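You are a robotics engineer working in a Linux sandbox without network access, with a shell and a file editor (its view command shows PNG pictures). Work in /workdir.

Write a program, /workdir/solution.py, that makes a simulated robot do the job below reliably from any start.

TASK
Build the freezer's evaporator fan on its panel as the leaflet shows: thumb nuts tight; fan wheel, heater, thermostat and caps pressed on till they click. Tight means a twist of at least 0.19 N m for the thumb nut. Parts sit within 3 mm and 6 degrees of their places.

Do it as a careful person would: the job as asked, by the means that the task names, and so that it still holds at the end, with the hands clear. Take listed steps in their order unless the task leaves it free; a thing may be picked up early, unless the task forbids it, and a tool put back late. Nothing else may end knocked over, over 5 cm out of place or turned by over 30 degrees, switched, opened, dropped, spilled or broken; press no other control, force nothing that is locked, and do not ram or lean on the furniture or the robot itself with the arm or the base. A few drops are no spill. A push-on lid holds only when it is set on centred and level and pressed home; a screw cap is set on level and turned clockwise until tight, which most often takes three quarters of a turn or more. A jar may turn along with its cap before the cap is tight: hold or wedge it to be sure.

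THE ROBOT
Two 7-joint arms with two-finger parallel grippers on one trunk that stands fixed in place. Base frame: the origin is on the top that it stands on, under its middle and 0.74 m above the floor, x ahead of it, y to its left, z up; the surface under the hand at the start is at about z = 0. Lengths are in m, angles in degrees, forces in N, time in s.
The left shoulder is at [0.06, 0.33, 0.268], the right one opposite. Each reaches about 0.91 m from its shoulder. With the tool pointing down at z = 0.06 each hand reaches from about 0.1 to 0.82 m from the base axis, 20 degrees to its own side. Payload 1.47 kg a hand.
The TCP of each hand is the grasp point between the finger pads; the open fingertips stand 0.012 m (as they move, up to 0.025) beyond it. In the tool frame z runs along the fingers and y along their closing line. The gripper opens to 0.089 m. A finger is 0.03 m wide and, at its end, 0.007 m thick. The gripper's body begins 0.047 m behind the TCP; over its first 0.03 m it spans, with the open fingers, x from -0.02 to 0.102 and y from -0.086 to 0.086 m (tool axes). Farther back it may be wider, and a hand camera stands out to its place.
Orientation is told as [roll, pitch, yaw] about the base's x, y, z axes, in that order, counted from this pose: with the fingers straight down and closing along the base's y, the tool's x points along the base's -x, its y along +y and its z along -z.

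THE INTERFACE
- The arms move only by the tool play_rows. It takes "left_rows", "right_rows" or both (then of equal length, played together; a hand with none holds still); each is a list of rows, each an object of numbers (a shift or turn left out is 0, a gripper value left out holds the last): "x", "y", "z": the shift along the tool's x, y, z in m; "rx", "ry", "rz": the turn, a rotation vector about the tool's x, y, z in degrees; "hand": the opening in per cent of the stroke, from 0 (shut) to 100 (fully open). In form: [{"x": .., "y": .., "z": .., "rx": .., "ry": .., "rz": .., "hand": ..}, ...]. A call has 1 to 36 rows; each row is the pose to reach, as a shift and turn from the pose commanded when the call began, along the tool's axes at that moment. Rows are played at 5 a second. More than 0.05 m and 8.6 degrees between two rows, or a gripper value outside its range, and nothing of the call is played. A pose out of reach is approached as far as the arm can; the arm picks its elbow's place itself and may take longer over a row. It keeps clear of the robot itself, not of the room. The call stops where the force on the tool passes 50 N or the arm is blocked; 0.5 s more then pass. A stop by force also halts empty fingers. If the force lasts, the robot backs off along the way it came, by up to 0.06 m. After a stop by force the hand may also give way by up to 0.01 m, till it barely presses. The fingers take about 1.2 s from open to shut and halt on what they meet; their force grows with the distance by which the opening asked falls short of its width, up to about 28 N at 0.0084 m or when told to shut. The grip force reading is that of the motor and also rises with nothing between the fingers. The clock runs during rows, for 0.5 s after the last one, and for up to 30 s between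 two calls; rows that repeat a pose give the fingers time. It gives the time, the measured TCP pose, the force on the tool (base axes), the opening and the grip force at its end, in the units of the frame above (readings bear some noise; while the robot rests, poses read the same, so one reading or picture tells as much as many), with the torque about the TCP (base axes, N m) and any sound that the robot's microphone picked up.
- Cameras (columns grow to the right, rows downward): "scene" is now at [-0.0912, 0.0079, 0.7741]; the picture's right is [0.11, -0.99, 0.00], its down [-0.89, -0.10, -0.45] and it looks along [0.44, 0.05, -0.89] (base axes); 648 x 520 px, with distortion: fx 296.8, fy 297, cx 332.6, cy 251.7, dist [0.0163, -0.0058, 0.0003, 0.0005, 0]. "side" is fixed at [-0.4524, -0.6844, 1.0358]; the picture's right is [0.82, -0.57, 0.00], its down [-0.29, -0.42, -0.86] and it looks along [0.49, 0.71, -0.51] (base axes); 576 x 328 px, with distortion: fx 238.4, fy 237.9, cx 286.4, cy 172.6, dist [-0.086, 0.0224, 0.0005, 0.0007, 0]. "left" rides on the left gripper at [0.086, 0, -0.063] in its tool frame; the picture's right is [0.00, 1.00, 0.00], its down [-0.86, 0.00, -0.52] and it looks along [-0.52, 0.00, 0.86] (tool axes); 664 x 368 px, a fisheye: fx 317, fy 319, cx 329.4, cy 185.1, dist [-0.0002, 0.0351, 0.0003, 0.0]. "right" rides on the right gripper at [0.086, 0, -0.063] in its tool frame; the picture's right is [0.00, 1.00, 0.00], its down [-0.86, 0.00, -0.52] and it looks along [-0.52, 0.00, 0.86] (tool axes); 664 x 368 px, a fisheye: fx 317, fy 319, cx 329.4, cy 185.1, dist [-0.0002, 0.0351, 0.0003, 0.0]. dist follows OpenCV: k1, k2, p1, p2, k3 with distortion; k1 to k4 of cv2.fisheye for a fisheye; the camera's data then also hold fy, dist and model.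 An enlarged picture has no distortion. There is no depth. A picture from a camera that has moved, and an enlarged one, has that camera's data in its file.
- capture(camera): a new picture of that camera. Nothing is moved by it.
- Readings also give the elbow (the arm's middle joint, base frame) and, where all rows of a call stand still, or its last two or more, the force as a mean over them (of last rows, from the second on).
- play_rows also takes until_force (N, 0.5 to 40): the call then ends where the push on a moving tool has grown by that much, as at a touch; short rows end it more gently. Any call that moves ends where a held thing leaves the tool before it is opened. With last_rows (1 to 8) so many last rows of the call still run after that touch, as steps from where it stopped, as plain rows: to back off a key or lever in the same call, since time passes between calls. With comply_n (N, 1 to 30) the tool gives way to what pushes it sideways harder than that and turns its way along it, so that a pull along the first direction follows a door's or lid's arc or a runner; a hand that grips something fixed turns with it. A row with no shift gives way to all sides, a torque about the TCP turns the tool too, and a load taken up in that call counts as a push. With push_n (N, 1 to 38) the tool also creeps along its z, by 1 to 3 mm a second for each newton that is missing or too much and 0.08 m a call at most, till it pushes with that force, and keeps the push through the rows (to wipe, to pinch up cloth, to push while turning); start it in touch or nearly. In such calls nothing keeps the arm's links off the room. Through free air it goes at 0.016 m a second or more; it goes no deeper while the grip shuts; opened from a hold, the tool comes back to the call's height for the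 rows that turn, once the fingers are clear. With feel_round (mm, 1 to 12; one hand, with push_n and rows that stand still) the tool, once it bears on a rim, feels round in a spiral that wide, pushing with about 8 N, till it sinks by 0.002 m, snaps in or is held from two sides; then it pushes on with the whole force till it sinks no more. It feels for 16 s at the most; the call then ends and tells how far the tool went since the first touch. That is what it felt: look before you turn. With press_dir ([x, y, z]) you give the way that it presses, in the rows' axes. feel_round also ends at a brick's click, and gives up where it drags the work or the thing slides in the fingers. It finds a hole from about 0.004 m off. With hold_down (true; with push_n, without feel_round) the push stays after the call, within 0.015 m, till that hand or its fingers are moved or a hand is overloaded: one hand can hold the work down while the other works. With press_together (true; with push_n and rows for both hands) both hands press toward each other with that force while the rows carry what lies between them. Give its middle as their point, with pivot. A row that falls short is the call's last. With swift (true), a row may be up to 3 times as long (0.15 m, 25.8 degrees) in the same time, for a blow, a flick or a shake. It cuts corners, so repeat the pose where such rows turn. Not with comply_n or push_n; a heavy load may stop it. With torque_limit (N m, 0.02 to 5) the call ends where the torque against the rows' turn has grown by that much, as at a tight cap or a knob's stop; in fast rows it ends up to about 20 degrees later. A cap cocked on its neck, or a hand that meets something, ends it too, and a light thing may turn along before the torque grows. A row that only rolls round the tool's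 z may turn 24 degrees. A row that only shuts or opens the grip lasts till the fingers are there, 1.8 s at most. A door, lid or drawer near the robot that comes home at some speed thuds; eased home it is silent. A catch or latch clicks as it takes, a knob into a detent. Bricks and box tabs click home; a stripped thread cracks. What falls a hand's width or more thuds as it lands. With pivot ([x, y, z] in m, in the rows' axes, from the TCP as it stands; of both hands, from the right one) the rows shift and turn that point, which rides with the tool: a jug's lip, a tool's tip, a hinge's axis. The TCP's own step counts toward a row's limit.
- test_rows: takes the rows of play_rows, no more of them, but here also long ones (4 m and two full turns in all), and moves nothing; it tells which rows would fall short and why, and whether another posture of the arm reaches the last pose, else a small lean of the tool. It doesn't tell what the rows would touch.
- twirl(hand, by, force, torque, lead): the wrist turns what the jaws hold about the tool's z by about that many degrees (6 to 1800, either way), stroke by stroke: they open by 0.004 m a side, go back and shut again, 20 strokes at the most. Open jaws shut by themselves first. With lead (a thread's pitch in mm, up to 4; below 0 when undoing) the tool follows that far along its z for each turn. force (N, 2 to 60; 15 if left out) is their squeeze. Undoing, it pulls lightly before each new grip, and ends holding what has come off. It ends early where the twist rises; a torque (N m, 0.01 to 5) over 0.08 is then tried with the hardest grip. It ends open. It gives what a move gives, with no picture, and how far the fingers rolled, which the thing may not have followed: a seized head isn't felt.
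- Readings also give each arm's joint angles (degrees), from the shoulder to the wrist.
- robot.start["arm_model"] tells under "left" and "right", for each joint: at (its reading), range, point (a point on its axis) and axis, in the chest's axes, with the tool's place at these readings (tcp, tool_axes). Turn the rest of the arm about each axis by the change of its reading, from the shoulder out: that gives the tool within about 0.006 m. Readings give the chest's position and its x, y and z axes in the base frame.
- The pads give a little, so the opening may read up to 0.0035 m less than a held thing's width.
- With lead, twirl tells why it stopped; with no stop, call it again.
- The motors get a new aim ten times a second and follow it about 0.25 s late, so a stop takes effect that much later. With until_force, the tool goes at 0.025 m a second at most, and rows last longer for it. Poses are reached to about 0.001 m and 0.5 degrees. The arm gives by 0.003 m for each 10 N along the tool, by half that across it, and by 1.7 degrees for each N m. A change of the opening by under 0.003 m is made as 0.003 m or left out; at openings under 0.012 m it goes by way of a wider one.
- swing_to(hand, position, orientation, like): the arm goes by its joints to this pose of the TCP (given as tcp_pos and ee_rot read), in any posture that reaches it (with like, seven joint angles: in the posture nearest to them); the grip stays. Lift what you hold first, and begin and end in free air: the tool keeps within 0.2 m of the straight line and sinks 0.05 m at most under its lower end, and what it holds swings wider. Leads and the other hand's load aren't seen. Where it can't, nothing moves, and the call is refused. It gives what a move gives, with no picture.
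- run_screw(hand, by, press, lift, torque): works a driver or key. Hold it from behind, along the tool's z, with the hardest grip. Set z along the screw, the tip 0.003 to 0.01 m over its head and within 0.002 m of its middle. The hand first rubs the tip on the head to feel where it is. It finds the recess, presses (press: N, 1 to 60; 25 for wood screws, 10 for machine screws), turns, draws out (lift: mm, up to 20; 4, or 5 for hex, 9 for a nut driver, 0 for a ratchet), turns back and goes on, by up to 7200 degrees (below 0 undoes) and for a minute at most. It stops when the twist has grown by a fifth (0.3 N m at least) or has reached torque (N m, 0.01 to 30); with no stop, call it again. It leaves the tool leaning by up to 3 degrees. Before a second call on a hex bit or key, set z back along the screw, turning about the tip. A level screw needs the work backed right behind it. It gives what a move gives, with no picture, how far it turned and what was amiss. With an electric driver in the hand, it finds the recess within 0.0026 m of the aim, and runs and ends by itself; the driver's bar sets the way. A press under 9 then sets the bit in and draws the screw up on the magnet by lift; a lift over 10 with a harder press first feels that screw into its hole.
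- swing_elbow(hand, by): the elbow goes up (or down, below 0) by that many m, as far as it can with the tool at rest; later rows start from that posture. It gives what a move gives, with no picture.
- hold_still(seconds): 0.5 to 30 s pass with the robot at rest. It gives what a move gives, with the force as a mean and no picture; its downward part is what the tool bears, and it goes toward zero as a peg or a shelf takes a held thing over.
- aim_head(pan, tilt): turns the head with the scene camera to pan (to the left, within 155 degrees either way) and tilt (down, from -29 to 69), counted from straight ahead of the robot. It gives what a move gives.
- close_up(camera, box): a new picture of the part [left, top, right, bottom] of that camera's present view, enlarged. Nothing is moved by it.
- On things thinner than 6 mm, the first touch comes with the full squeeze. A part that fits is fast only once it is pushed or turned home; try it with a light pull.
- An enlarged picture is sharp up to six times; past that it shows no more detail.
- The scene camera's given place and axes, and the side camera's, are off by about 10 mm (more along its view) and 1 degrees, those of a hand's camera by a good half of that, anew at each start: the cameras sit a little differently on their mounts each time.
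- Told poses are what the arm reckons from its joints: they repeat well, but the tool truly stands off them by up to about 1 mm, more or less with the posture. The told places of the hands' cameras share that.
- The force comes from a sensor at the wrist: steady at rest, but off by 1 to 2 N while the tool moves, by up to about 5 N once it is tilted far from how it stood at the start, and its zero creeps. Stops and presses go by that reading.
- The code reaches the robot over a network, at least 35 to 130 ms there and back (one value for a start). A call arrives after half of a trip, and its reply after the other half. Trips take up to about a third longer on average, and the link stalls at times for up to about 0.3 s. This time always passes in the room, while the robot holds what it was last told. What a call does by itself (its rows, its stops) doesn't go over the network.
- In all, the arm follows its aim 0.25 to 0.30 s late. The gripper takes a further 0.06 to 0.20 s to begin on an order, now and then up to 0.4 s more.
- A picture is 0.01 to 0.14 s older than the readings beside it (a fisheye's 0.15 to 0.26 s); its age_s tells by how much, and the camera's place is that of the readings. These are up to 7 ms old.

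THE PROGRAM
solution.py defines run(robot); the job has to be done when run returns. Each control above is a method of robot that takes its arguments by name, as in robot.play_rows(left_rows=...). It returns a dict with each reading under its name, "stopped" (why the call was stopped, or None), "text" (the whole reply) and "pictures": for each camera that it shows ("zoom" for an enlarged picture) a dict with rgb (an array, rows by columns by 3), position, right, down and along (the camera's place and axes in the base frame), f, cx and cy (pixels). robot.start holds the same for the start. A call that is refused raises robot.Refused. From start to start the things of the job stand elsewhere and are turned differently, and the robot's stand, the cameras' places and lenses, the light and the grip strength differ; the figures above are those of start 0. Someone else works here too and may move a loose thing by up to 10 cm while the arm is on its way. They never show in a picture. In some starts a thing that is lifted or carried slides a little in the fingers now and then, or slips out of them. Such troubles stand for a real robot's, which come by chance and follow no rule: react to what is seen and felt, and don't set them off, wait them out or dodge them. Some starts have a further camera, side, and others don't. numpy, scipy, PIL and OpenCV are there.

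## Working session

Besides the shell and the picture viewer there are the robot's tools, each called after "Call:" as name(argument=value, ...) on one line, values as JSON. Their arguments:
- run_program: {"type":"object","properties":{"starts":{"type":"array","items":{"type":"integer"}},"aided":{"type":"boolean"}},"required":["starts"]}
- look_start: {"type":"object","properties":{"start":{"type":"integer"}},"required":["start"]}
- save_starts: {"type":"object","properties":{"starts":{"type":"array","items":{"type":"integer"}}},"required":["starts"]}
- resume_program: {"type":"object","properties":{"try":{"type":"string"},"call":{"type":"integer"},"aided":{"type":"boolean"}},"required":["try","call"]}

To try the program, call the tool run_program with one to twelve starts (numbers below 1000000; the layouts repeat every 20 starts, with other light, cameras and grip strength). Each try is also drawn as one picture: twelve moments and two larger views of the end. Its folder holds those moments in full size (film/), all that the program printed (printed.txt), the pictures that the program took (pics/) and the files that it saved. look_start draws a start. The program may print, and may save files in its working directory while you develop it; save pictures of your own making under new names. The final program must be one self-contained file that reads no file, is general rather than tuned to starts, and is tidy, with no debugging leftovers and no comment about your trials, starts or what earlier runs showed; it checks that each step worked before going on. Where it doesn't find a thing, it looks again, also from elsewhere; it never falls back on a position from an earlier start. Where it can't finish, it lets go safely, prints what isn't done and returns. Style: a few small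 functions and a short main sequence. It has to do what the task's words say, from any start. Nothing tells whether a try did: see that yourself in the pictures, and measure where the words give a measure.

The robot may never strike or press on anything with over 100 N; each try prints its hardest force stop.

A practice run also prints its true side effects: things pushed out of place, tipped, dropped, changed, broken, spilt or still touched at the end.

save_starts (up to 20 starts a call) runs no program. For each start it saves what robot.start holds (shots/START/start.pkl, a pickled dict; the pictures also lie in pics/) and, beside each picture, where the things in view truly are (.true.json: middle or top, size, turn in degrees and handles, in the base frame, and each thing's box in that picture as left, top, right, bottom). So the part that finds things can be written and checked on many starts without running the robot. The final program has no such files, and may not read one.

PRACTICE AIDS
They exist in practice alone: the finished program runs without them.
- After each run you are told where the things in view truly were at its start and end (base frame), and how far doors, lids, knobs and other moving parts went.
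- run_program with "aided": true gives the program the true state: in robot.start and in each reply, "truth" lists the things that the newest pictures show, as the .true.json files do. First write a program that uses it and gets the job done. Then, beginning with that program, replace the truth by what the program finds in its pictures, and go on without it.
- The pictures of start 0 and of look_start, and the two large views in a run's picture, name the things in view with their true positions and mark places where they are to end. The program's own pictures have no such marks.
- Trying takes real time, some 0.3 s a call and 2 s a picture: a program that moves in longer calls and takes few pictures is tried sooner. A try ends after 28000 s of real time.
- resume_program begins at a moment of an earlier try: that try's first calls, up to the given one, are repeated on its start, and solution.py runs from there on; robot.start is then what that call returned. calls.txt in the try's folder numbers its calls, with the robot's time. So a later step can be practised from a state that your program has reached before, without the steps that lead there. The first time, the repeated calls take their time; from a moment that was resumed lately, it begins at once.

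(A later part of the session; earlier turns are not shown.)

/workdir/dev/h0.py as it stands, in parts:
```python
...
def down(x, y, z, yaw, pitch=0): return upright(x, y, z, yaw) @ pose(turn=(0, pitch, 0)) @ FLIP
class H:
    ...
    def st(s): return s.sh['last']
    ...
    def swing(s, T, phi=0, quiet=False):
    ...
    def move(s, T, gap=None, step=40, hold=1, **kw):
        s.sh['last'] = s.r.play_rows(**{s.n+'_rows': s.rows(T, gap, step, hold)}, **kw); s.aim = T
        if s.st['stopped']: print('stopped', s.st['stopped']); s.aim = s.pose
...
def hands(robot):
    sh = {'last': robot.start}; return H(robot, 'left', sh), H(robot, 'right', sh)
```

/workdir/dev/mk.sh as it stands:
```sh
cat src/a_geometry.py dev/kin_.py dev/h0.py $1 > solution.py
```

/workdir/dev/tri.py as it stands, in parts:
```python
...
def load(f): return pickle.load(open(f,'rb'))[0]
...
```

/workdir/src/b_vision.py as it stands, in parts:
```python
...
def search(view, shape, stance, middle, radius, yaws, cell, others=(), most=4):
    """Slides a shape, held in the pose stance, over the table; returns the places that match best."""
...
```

View /workdir/viz/a.png

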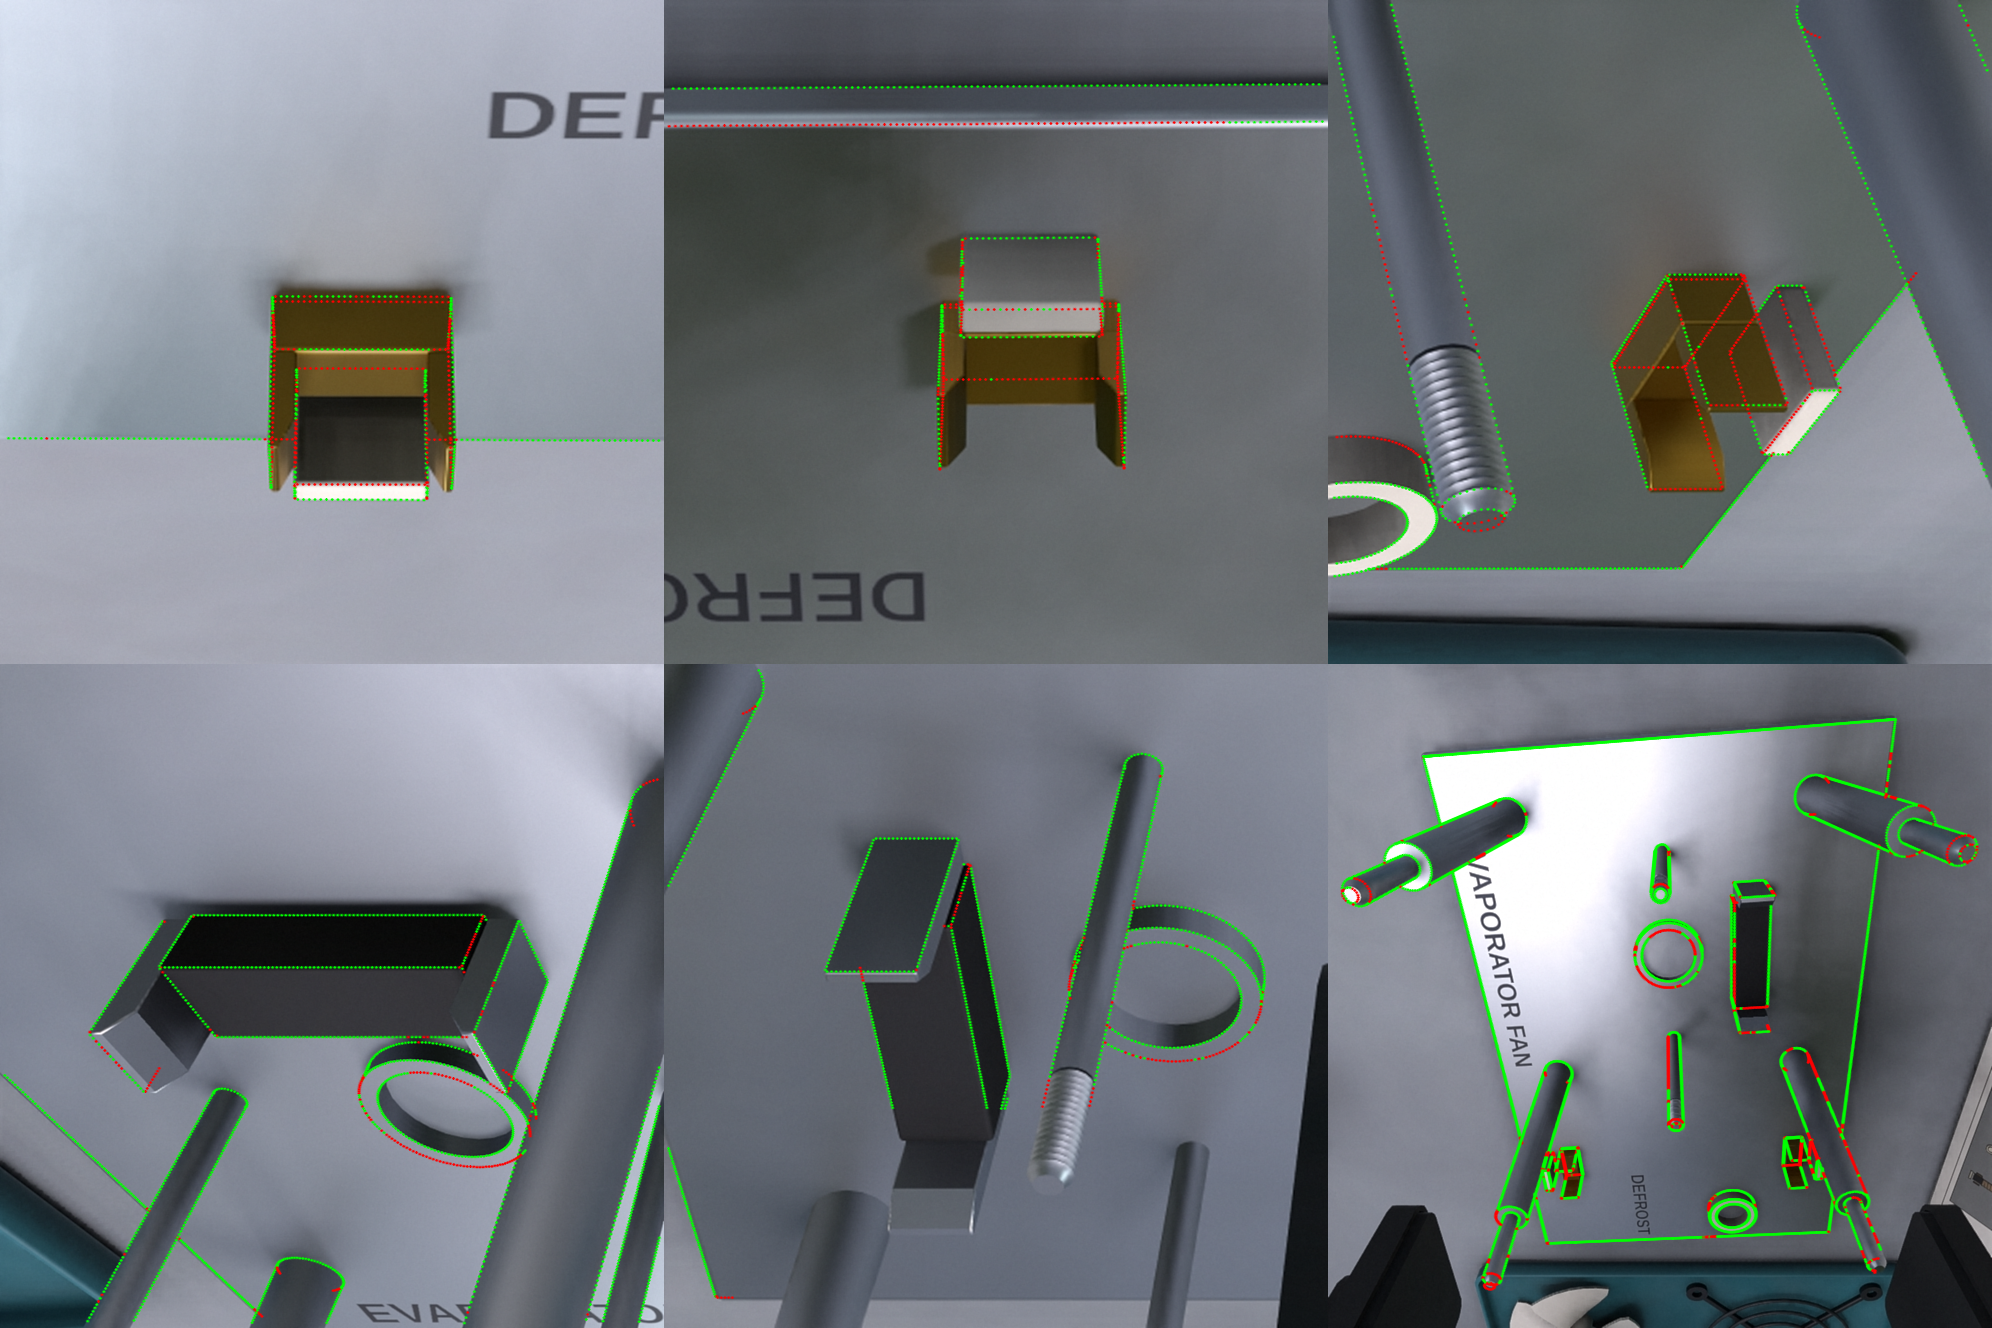

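```bash
cd /workdir; python3 - <<'EOF'
import json,glob,numpy as np
for i in range(20):
    T={}
    for f in glob.glob(f'shots/{i}/pics/*.true.json'):
        for t in json.load(open(f))['things']: T[(t['name'],tuple(t['centre']))]=t
    out=[]
    for n in ('red grommet','thumb nut','motor strap','evaporator fan wheel','push cap'):
        c=[np.array(k[1][:2]) for k in T if k[0]==n]; r=[np.hypot(p[0]-.06,abs(p[1])-.33) for p in c]; k=np.argmin(r); out.append(f'{n.split()[-1]} {c[k]} {r[k]:.3f}')
    print(i,' | '.join(out), [ (np.array(k[1][:2])) .tolist() for k in T if k[0]=='red grommet' and k[1][1]>-.2])
EOF
cat > dev/e2.py <<'EOF'
def run(robot):
    np.set_printoptions(precision=0, suppress=True, linewidth=200)
    L, R = hands(robot)
    for h, sy in ((R, -1), (L, 1)):
        h.move(h.aim, gap=40)
        h.swing(down(300, sy*330, 260, 180))
        for phi in (-165, -150, -130, 130, 150, 165):
            h.swing(down(290, sy*330, 250, 180 + (60 if phi*1 > 0 else -60)*0), phi, True)
            for r in (125, 140, 165, 200):
                T = down(60+r, sy*330, 130, 180+np.sign(phi)*-60*0)
                if not h.swing(T, phi, True): continue
                out = []
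                for dz in (0, 45, 90, -45, -90):
                    t = robot.test_rows(**{h.n+'_rows': [{'rz': dz}, {'z': .1, 'rz': dz}]})['text']
                    import re
                    m = re.search(r'row (\d): (.*?); short by (\S+) m and (\S+)', t)
                    out.append(f'{dz}:' + (f'row{m[1]} {m[2][-12:]} {m[3]} {m[4]}' if m else 'ok'))
                print(h.n, phi, r, np.array(h.st[h.n+'_joint angles']), ' | '.join(out))
            h.swing(down(290, sy*330, 250, 180), phi, True)
        h.swing(down(300, sy*330, 260, 180))
    print(t)
EOF
sh dev/mk.sh dev/e2.py
```

```text
0 grommet [ 0.238 -0.292] 0.182 | nut [0.227 0.454] 0.208 | strap [0.234 0.339] 0.174 | wheel [ 0.27  -0.214] 0.240 | cap [0.288 0.37 ] 0.231 []
1 grommet [ 0.259 -0.298] 0.202 | nut [0.261 0.442] 0.230 | strap [0.266 0.327] 0.206 | wheel [ 0.27  -0.214] 0.240 | cap [0.32  0.358] 0.262 []
2 grommet [ 0.279 -0.389] 0.227 | nut [0.251 0.42 ] 0.211 | strap [0.233 0.306] 0.175 | wheel [ 0.27  -0.214] 0.240 | cap [0.293 0.325] 0.233 []
3 grommet [ 0.184 -0.296] 0.129 | nut [0.2   0.414] 0.163 | strap [0.221 0.301] 0.164 | wheel [ 0.22  -0.214] 0.198 | cap [0.271 0.339] 0.211 []
4 grommet [ 0.238 -0.317] 0.178 | nut [0.211 0.433] 0.183 | strap [0.215 0.318] 0.155 | wheel [ 0.27  -0.214] 0.240 | cap [0.27  0.348] 0.211 []
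5 grommet [ 0.237 -0.339] 0.177 | nut [0.23  0.418] 0.191 | strap [0.245 0.304] 0.187 | wheel [ 0.27  -0.214] 0.240 | cap [0.297 0.339] 0.237 []
6 grommet [ 0.314 -0.359] 0.256 | nut [0.271 0.451] 0.243 | strap [0.258 0.337] 0.198 | wheel [ 0.268 -0.197] 0.247 | cap [0.317 0.359] 0.259 []
7 grommet [ 0.261 -0.305] 0.203 | nut [0.209 0.429] 0.179 | strap [0.227 0.315] 0.168 | wheel [ 0.27  -0.214] 0.240 | cap [0.278 0.352] 0.219 [[0.407, -0.139]]
8 grommet [ 0.248 -0.305] 0.190 | nut [0.274 0.467] 0.254 | strap [0.261 0.352] 0.202 | wheel [ 0.27  -0.214] 0.240 | cap [0.32  0.374] 0.264 []
9 grommet [ 0.19  -0.302] 0.133 | nut [0.197 0.428] 0.168 | strap [0.213 0.314] 0.154 | wheel [ 0.22  -0.214] 0.198 | cap [0.265 0.349] 0.206 []
10 grommet [ 0.234 -0.321] 0.174 | nut [0.254 0.408] 0.209 | strap [0.273 0.295] 0.216 | wheel [ 0.27  -0.214] 0.240 | cap [0.323 0.331] 0.263 []
11 grommet [ 0.251 -0.294] 0.194 | nut [0.205 0.425] 0.173 | strap [0.223 0.311] 0.164 | wheel [ 0.27  -0.214] 0.240 | cap [0.274 0.348] 0.215 []
12 grommet [ 0.248 -0.289] 0.192 | nut [0.253 0.443] 0.224 | strap [0.26  0.328] 0.200 | wheel [ 0.27  -0.214] 0.240 | cap [0.314 0.36 ] 0.256 []
13 grommet [ 0.271 -0.341] 0.211 | nut [0.219 0.425] 0.185 | strap [0.238 0.311] 0.179 | wheel [ 0.257 -0.214] 0.229 | cap [0.289 0.348] 0.230 [[0.269, -0.128]]
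14 grommet [ 0.238 -0.347] 0.179 | nut [0.245 0.409] 0.201 | strap [0.252 0.294] 0.195 | wheel [ 0.27  -0.214] 0.240 | cap [0.306 0.326] 0.246 [[0.36, -0.119], [0.408, -0.139]]
15 grommet [ 0.271 -0.341] 0.211 | nut [0.254 0.462] 0.235 | strap [0.241 0.347] 0.182 | wheel [ 0.27  -0.214] 0.240 | cap [0.3   0.369] 0.243 []
16 grommet [ 0.25  -0.349] 0.191 | nut [0.223 0.381] 0.171 | strap [0.252 0.27 ] 0.201 | wheel [ 0.27  -0.214] 0.240 | cap [0.299 0.311] 0.240 []
17 grommet [ 0.271 -0.248] 0.226 | nut [0.227 0.483] 0.226 | strap [0.233 0.368] 0.177 | wheel [ 0.27  -0.164] 0.268 | cap [0.288 0.399] 0.238 []
18 grommet [ 0.234 -0.318] 0.174 | nut [0.237 0.433] 0.205 | strap [0.23  0.318] 0.170 | wheel [ 0.27  -0.214] 0.240 | cap [0.288 0.342] 0.228 []
19 grommet [ 0.241 -0.197] 0.225 | nut [0.219 0.545] 0.267 | strap [0.233 0.43 ] 0.200 | wheel [ 0.27  -0.114] 0.301 | cap [0.285 0.465] 0.262 [[0.241, -0.197], [0.372, -0.029]]
```

Call:
run_program(starts=[1])

```text
start 1: the program ran to its end; ended at 130 s after 218 calls; force stops 0; side effects: none; picture: runs/007_start1/film.png
truly, at the start (base frame, m): fan panel middle [0.266, 0.055, 0.073], turned 13.0 degrees; motor bush middle [0.375, 0.446, 0.011], turned -90.0 degrees; motor bush middle [0.375, 0.388, 0.011], turned -90.0 degrees; fan motor middle [0.41, 0.303, 0.053], turned -90.0 degrees; long spacer middle [0.435, 0.449, 0.032], turned -90.0 degrees; long spacer middle [0.435, 0.394, 0.032], turned -90.0 degrees; motor strap middle [0.266, 0.327, 0.009], turned -90.0 degrees; fan guard middle [0.426, -0.24, 0.012], turned -90.0 degrees; red grommet middle [0.31, -0.384, 0.01], turned 134.0 degrees; red grommet middle [0.334, -0.336, 0.01], turned 144.0 degrees; red grommet middle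 [0.259, -0.298, 0.01], turned -132.0 degrees; red grommet middle [0.307, -0.3, 0.01], turned -101.0 degrees; thumb nut middle [0.317, 0.443, 0.011], turned -90.0 degrees; thumb nut middle [0.261, 0.442, 0.011], turned -90.0 degrees; evaporator fan wheel middle [0.27, -0.214, 0.019], turned -90.0 degrees; push cap middle [0.32, 0.358, 0.014], turned -90.0 degrees
truly, at the end (base frame, m): fan panel middle [0.266, 0.055, 0.073], turned 13.0 degrees; motor bush middle [0.375, 0.446, 0.011], turned -90.0 degrees; motor bush middle [0.375, 0.388, 0.011], turned -90.0 degrees; fan motor middle [0.41, 0.303, 0.053], turned -90.0 degrees; long spacer middle [0.435, 0.449, 0.032], turned -90.0 degrees; long spacer middle [0.435, 0.394, 0.032], turned -90.0 degrees; motor strap middle [0.266, 0.327, 0.009], turned -90.0 degrees; fan guard middle [0.426, -0.24, 0.012], turned -90.0 degrees; red grommet middle [0.31, -0.384, 0.01], turned 134.0 degrees; red grommet middle [0.334, -0.336, 0.01], turned 144.0 degrees; red grommet middle [0.259, -0.298, 0.01], turned -132.0 degrees; red grommet middle [0.307, -0.3, 0.01], turned -101.0 degrees; thumb nut middle [0.317, 0.443, 0.011], turned -90.0 degrees; thumb nut middle [0.261, 0.442, 0.011], turned -90.0 degrees; evaporator fan wheel middle [0.27, -0.214, 0.019], turned -90.0 degrees; push cap middle [0.32, 0.358, 0.014], turned -90.0 degrees
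left -165 200 [ -37.  -17.   30.  150. -168.  -46.  163.] 0:ok | 45:ok | 90:ok | -45:ok | -90:row1 he shoulder) 0.001 4.0
refused [185. 330. 130.] [  0.   0. 180.] -150 it found no way there; nothing moved
refused [200. 330. 130.] [  0.   0. 180.] -150 it found no way there; nothing moved
left -150 165 [ -49.  -29.   35.  157. -159.  -49.  148.] 0:ok | 45:ok | 90:ok | -45:row1 robot's body 0.0 15.0 | -90:row1 robot's body 0.0 57.0
left -150 200 [ -60.  -24.   47.  151. -157.  -49.  149.] 0:ok | 45:ok | 90:ok | -45:ok | -90:row1 he shoulder) 0.001 4.0
refused [185. 330. 130.] [  0.   0. 180.] -130 it found no way there; nothing moved
refused [200. 330. 130.] [  0.   0. 180.] -130 it found no way there; nothing moved
refused [225. 330. 130.] [  0.   0. 180.] -130 it found no way there; nothing moved
left -130 200 [ -78.  -37.   57.  153. -143.  -56.  129.] 0:ok | 45:ok | 90:ok | -45:ok | -90:row1 he shoulder) 0.001 4.0
refused [290. 330. 250.] [  0.   0. 180.] 130 it found no way there; nothing moved
refused [185. 330. 130.] [  0.   0. 180.] 130 it found no way there; nothing moved
left 130 140 [  63.  -43.  -39.  163.  149.  -57. -129.] 0:ok | 45:ok | 90:row2 robot's body 0.093 0.0 | -45:ok | -90:row2 robot's body 0.093 0.0
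left 130 165 [  69.  -39.  -46.  159.  146.  -56. -129.] 0:ok | 45:ok | 90:ok | -45:ok | -90:ok
left 130 200 [  78.  -37.  -57.  153.  143.  -56. -129.] 0:ok | 45:ok | 90:row1 he shoulder) 0.001 4.0 | -45:ok | -90:ok
refused [185. 330. 130.] [  0.   0. 180.] 150 it found no way there; nothing moved
left 150 140 [  44.  -34.  -28.  162.  160.  -51. -147.] 0:ok | 45:ok | 90:row2 robot's body 0.093 0.0 | -45:ok | -90:row2 robot's body 0.093 0.0
left 150 165 [  48.  -28.  -34.  157.  159.  -49. -148.] 0:ok | 45:ok | 90:ok | -45:ok | -90:ok
left 150 200 [  60.  -24.  -47.  151.  157.  -49. -149.] 0:ok | 45:ok | 90:row1 he shoulder) 0.001 4.0 | -45:ok | -90:ok
refused [185. 330. 130.] [  0.   0. 180.] 165 it found no way there; nothing moved
left 165 140 [  38.  -32.  -25.  161.  163.  -50. -152.] 0:ok | 45:ok | 90:row2 robot's body 0.093 0.0 | -45:ok | -90:row2 robot's body 0.093 0.0
left 165 165 [  44.  -27.  -32.  157.  162.  -49. -152.] 0:ok | 45:ok | 90:ok | -45:ok | -90:ok
left 165 200 [  37.  -17.  -31.  149.  168.  -46. -164.] 0:ok | 45:ok | 90:row1 he shoulder) 0.001 4.0 | -45:ok | -90:ok
swing [300. 330. 260.] [  0.   0. 180.] [  0. -49.   0. 151.   0.  78.  -0.] [-0.1, -49.0, -0.1, 150.6, 0.0, 78.5, -0.1] None
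every row is in reach
```

```bash
cd /workdir; ls; ls src dev runs; cat src/a_geometry.py; cat src/b_vision.py
```

```text
dev
pics
runs
shots
solution.py
src
start0
viz
dev:
Ts.pkl
base.py
e1.py
e2.py
fitpanel.py
h0.py
kin.py
kin_.py
lib.py
mk.sh
mont.py
th.pkl
th2.pkl
tri.py

runs:
002_start3
003_start3
004_start3
005_start3
006_start3
007_start1

src:
a_geometry.py
b_vision.py
"""Builds the evaporator fan on its panel, step by step as the leaflet shows.

All lengths in this file are in mm and all angles in degrees; poses are 4x4 matrices.
Things are found by fitting the edges of simple solid models to the hand cameras' pictures.
"""
from collections import namedtuple

import cv2
import numpy as np
from scipy.spatial.transform import Rotation


# ---------------------------------------------------------------- poses

def pose(at=(0, 0, 0), turn=(0, 0, 0)):
    """The pose with this place and this rotation vector."""
    T = np.eye(4)
    T[:3, :3] = Rotation.from_rotvec(np.array(turn, float), degrees=True).as_matrix()
    T[:3, 3] = at
    return T


def upright(x=0, y=0, z=0, yaw=0):
    return pose((x, y, z), (0, 0, yaw))


def inverse(T):
    return np.linalg.inv(T)


def moved(T, points):
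    return np.asarray(points, float) @ T[:3, :3].T + T[:3, 3]


def raised(T, by):
    return pose((0, 0, by)) @ T


def as_vector(T):
    """Shift and rotation vector of a pose, as six numbers."""
    return np.r_[T[:3, 3], Rotation.from_matrix(T[:3, :3]).as_rotvec(degrees=True)]


def yaw_of(T):
    return np.degrees(np.arctan2(T[1, 0], T[0, 0]))


def tilt_of(T):
    return np.degrees(np.arccos(np.clip(T[2, 2], -1, 1)))


def wrapped(angle, period=360):
    return (angle + period / 2) % period - period / 2


def apart(A, B):
    return np.linalg.norm(A[:3, 3] - B[:3, 3])


def unit(v):
    return v / np.maximum(np.linalg.norm(v, axis=-1, keepdims=True), 1e-9)


# ---------------------------------------------------------------- solid models

class Shape:
    """Upright cylinders (x, y, r, z0, z1; with a top radius after them, cones) and boxes
    (x0, x1, y0, y1, z0, z1), with further edges that are circles (x, y, r, z) or lines (from, to).
    Bulk is cylinders and boxes that only hide and obstruct."""

    def __init__(self, cylinders=(), boxes=(), circles=(), lines=(), bulk=()):
        self.cones = [(*c, c[2])[:6] for c in cylinders]
        self.cylinders = [(x, y, min(r0, r1), z0, z1) for x, y, r0, z0, z1, r1 in self.cones]
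        self.cylinders += [b for b in bulk if len(b) == 5]
        self.boxes = list(boxes) + [b for b in bulk if len(b) == 6]
        self.circles = list(circles)
        for x, y, r0, z0, z1, r1 in self.cones:
            self.circles += [(x, y, r0, z0), (x, y, r1, z1)]
        self.lines = list(lines)
        for x0, x1, y0, y1, z0, z1 in boxes:
            ring = [(x0, y0), (x1, y0), (x1, y1), (x0, y1)]
            for a, b in zip(ring, ring[1:] + ring[:1]):
                self.lines += [((*a, z0), (*b, z0)), ((*a, z1), (*b, z1)), ((*a, z0), (*a, z1))]

    def edges(self, eye, step):
        """Points along the edges and outlines seen from eye, with the edges' directions."""
        lines, points, directions = list(self.lines), [], []
        for x, y, r0, z0, z1, r1 in self.cones:
            grazing = (r0 + (r1 - r0) * (eye[2] - z0) / (z1 - z0)) / np.hypot(eye[0] - x, eye[1] - y)
            for side in (-1, 1) if abs(grazing) < 1 else ():
                a = np.arctan2(eye[1] - y, eye[0] - x) + side * np.arccos(grazing)
                lines.append([(x + r * np.cos(a), y + r * np.sin(a), z) for r, z in ((r0, z0), (r1, z1))])
        for a, b in np.array(lines, float).reshape(-1, 2, 3):
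            n = int(np.linalg.norm(b - a) / step + 0.37) + 1
            points.append(a + np.outer((np.arange(n) + 0.5) / n, b - a))
            directions.append(np.tile(unit(b - a), (n, 1)))
        for x, y, r, z in self.circles:
            a = np.linspace(0, 2 * np.pi, int(6.3 * r / step) + 6, endpoint=False)
            points.append(np.c_[x + r * np.cos(a), y + r * np.sin(a), np.full_like(a, z)])
            directions.append(np.c_[-np.sin(a), np.cos(a), np.zeros_like(a)])
        return np.vstack(points), np.vstack(directions)

    def hides(self, points, eye, grow):
        """Which points lie behind a solid, grown by so much all round."""
        ray = eye - points
        ray[np.abs(ray) < 1e-6] = 1e-6
        hidden = np.zeros(len(points), bool)
        for box in self.boxes:
            low, high = np.array(box[::2]) - grow, np.array(box[1::2]) + grow
            t0, t1 = (low - points) / ray, (high - points) / ray
            hidden |= np.minimum(np.maximum(t0, t1).min(1), 1) > np.maximum(np.minimum(t0, t1).max(1), 0)
        flat = (ray[:, :2] ** 2).sum(1)
        for x, y, r, z0, z1 in self.cylinders:
            offset = points[:, :2] - (x, y)
            mid = -(offset * ray[:, :2]).sum(1) / flat
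            half = np.sqrt(np.maximum(mid ** 2 - ((offset ** 2).sum(1) - (r + grow) ** 2) / flat, 0))
            t0, t1 = (z0 - grow - points[:, 2]) / ray[:, 2], (z1 + grow - points[:, 2]) / ray[:, 2]
            enter = np.maximum(np.maximum(mid - half, np.minimum(t0, t1)), 0)
            hidden |= np.minimum(np.minimum(mid + half, np.maximum(t0, t1)), 1) > enter
        return hidden

    def distance(self, points):
        """How far each point is from the nearest solid (below 0 inside it)."""
        nearest = np.full(len(points), 1e6)
        gaps = [np.maximum(np.array(b[::2]) - points, points - np.array(b[1::2])) for b in self.boxes]
        gaps += [np.c_[np.hypot(points[:, 0] - x, points[:, 1] - y) - r,
                       np.maximum(z0 - points[:, 2], points[:, 2] - z1)] for x, y, r, z0, z1 in self.cylinders]
        for gap in gaps:
            nearest = np.minimum(nearest, np.linalg.norm(np.maximum(gap, 0), axis=1) + np.minimum(gap.max(1), 0))
        return nearest


# ---------------------------------------------------------------- pictures

Fit = namedtuple("Fit", "pose share count information")


class View:
    """An undistorted picture, the camera's pose, and the (shape, pose) pairs that block its sight."""

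    def __init__(self, picture, camera, blockers=()):
        self.rgb = picture["rgb"].astype(np.float32)
        self.lens = np.array([[picture["f"], 0, picture["cx"]], [0, picture["f"], picture["cy"]], [0, 0, 1]])
        self.camera, self.blockers = camera, list(blockers)
        smooth = cv2.GaussianBlur(16 * np.sqrt(self.rgb + 8), (0, 0), 1.1)
        self.slopes = [cv2.Sobel(smooth, -1, dx, 1 - dx, scale=1 / 8) for dx in (1, 0)]
        self.grain = max(0.25, float(np.median(np.linalg.norm(self.slopes[0], axis=2))))

    def project(self, points):
        seen = moved(inverse(self.camera), points) @ self.lens.T
        return seen[:, :2] / np.maximum(seen[:, 2:], 1), seen[:, 2]

    def shows(self, points, others=(), grow=0.6):
        pixels, depth = self.project(points)
        shown = (depth > 20) & (pixels > 4).all(1) & (pixels < np.array(self.rgb.shape[1::-1]) - 5).all(1)
        for shape, T in [*self.blockers, *others]:
            if shown.any():
                back = inverse(T)
                shown[shown] = ~shape.hides(moved(back, points[shown]), moved(back, self.camera[:3, 3]), grow)
        return shown

    def edges(self, shape, T, step, others=()):
        """The shape's visible edge points: base frame places, pixels, and normals in the picture."""
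        eye = moved(inverse(T), self.camera[:3, 3])
        points, directions = shape.edges(eye, step)
        open_ = ~shape.hides(points, eye, -0.2)
        points, directions = moved(T, points[open_]), directions[open_] @ T[:3, :3].T
        shown = self.shows(points, others)
        points, directions = points[shown], directions[shown]
        pixels = self.project(points)[0]
        along = unit(self.project(points + 0.1 * directions)[0] - pixels)
        return points, pixels, np.c_[-along[:, 1], along[:, 0]]

    def nearest_edges(self, pixels, normals, reach):
        """For each pixel: how far along its normal the likeliest edge lies, and how strong it is."""
        steps = np.arange(-np.ceil(reach) - 1, np.ceil(reach) + 2)
        along = np.c_[normals[:, 1], -normals[:, 0]]
        spots = pixels[:, None] + steps[None, :, None] * normals[:, None]
        sx, sy = (sum(sample(s, spots + k * along[:, None]) for k in (-1.5, 0, 1.5)) / 3 for s in self.slopes)
        nx, ny = normals[:, 0, None, None], normals[:, 1, None, None]
        across = np.linalg.norm(sx * nx + sy * ny, axis=2)
        strength = (across - 1.5 * np.linalg.norm(sx * ny - sy * nx, axis=2))[:, 1:-1] / self.grain
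        peak = (across[:, 1:-1] >= across[:, :-2]) & (across[:, 1:-1] > across[:, 2:]) & (strength > 2)
        merit = peak * np.log1p(np.maximum(strength, 0)) * np.exp(-0.7 * (steps[1:-1] / reach) ** 2)
        rows, best = np.arange(len(pixels)), merit.argmax(1)
        a, b, c = (across[rows, best + k] for k in range(3))
        offset = steps[best + 1] + np.clip(0.5 * (a - c) / np.minimum(a - 2 * b + c, -1e-6), -0.5, 0.5)
        return offset, strength[rows, best] * peak[rows, best]

    def colour(self, points):
        return sample(self.rgb, self.project(points)[0][None])[0]


def sample(image, pixels):
    return cv2.remap(image, pixels.astype(np.float32), None, cv2.INTER_LINEAR)


def fit(views, shape, start, slack, reach=3.0, others=(), frame=None):
    """Moves a shape from the pose start till its edges lie on those of the pictures.

    slack is how far it may well shift along and turn about the axes of frame (six numbers);
    reach is how far edges are looked for at first. share tells how much of the outline was found."""
    frame = pose(start[:3, 3]) if frame is None else frame
    T, prior = start, np.diag(1 / np.square(np.array(slack, float)))
    for narrowing in (1, 1, 0.7, 0.5, 0.35, 0.25, 0.15, 0.1, 0, 0):
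        slopes, errors, weights, hits = [], [], [], []
        for view in views:
            scale = view.lens[0, 0] / apart(view.camera, T)
            points, pixels, normals = view.edges(shape, T, 6 / scale, others)
            if len(points) < 4:
                continue
            span = max(2.5, reach * scale * narrowing)
            offset, strength = view.nearest_edges(pixels, normals, span)
            shifts = [((view.project(points + 0.01 * axis)[0] - pixels) * normals).sum(1) / 0.01 for axis in frame[:3, :3].T]
            pull = np.array(shifts).T
            slopes.append(np.c_[pull, np.radians(np.cross(moved(inverse(frame), points), pull))])
            errors.append(offset)
            weights.append(np.minimum(strength / 8, 1) / (1 + (offset / (0.35 * span)) ** 2) / (0.6 * span) ** 2)
            hits.append((strength > 0) & (np.abs(offset) < max(1.3, 0.3 * scale)))
        if not slopes:
            return Fit(T, 0.0, 0, prior)
        J, e, w, hit = np.vstack(slopes), np.concatenate(errors), np.concatenate(weights), np.concatenate(hits)
        so_far = as_vector(inverse(frame) @ T @ inverse(start) @ frame)
        information = J.T @ (J * w[:, None]) + prior
        total = so_far + np.linalg.solve(information, J.T @ (w * e) - prior @ so_far)
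        T = frame @ pose(total[:3], total[3:]) @ inverse(frame) @ start
    return Fit(T, float(hit.mean()), len(hit), information)


def search(view, shape, stance, middle, radius, yaws, cell, others=(), most=4):
    """Slides a shape, held in the pose stance, over the table; returns the places that match best."""
    scale = view.lens[0, 0] / apart(view.camera, upright(*middle) @ stance)
    width = 2 * int(max(1, 0.7 * cell * scale)) + 1
    maps = []
    for a in np.arange(12) * np.pi / 12:
        across = np.linalg.norm(view.slopes[0] * np.cos(a) + view.slopes[1] * np.sin(a), axis=2)
        along = np.linalg.norm(view.slopes[1] * np.cos(a) - view.slopes[0] * np.sin(a), axis=2)
        edge = np.clip(((across - 2 * along) / view.grain - 1.5) / 5, 0, 1).astype(np.float32)
        maps.append(cv2.blur(cv2.dilate(edge, np.ones((width, width), np.uint8)), (width, width)))
    n = int(radius / cell)
    camera = view.lens @ inverse(view.camera)[:3]
    best, best_yaw = np.zeros((2, 2 * n + 1, 2 * n + 1), np.float32)
    for yaw in yaws:
        T = upright(*middle, 0, yaw) @ stance
        eye = moved(inverse(T), view.camera[:3, 3])
        points, directions = shape.edges(eye, 2.0)
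        keep = np.flatnonzero(~shape.hides(points, eye, -0.2))
        for other, place in others:
            keep = keep[~other.hides(moved(inverse(place), points[keep]), moved(inverse(place), eye), 0)]
        keep = keep[np.linspace(0, len(keep) - 1, min(len(keep), 160)).astype(int)]
        points = moved(T, points[keep])
        along = view.project(points + 0.1 * directions[keep] @ T[:3, :3].T)[0] - view.project(points)[0]
        bins = np.round(np.arctan2(along[:, 0], -along[:, 1]) / np.pi * 12).astype(int) % 12
        score = np.zeros_like(best)
        for point, b in zip(points - (n * cell, n * cell, 0), bins):
            warp = np.c_[camera[:, :2] * cell, camera @ np.r_[point, 1]]
            score += cv2.warpPerspective(maps[b], warp, score.shape, flags=cv2.WARP_INVERSE_MAP) / len(points)
        best_yaw[score > best] = yaw
        best = np.maximum(best, score)
    rows, cols = np.nonzero((best >= cv2.dilate(best, np.ones((7, 7), np.uint8))) & (best > 0.2))
    order = np.argsort(-best[rows, cols])[:most]
    return [upright(middle[0] + (c - n) * cell, middle[1] + (r - n) * cell, 0, best_yaw[r, c]) @ stance
            for r, c in zip(rows[order], cols[order])]
```

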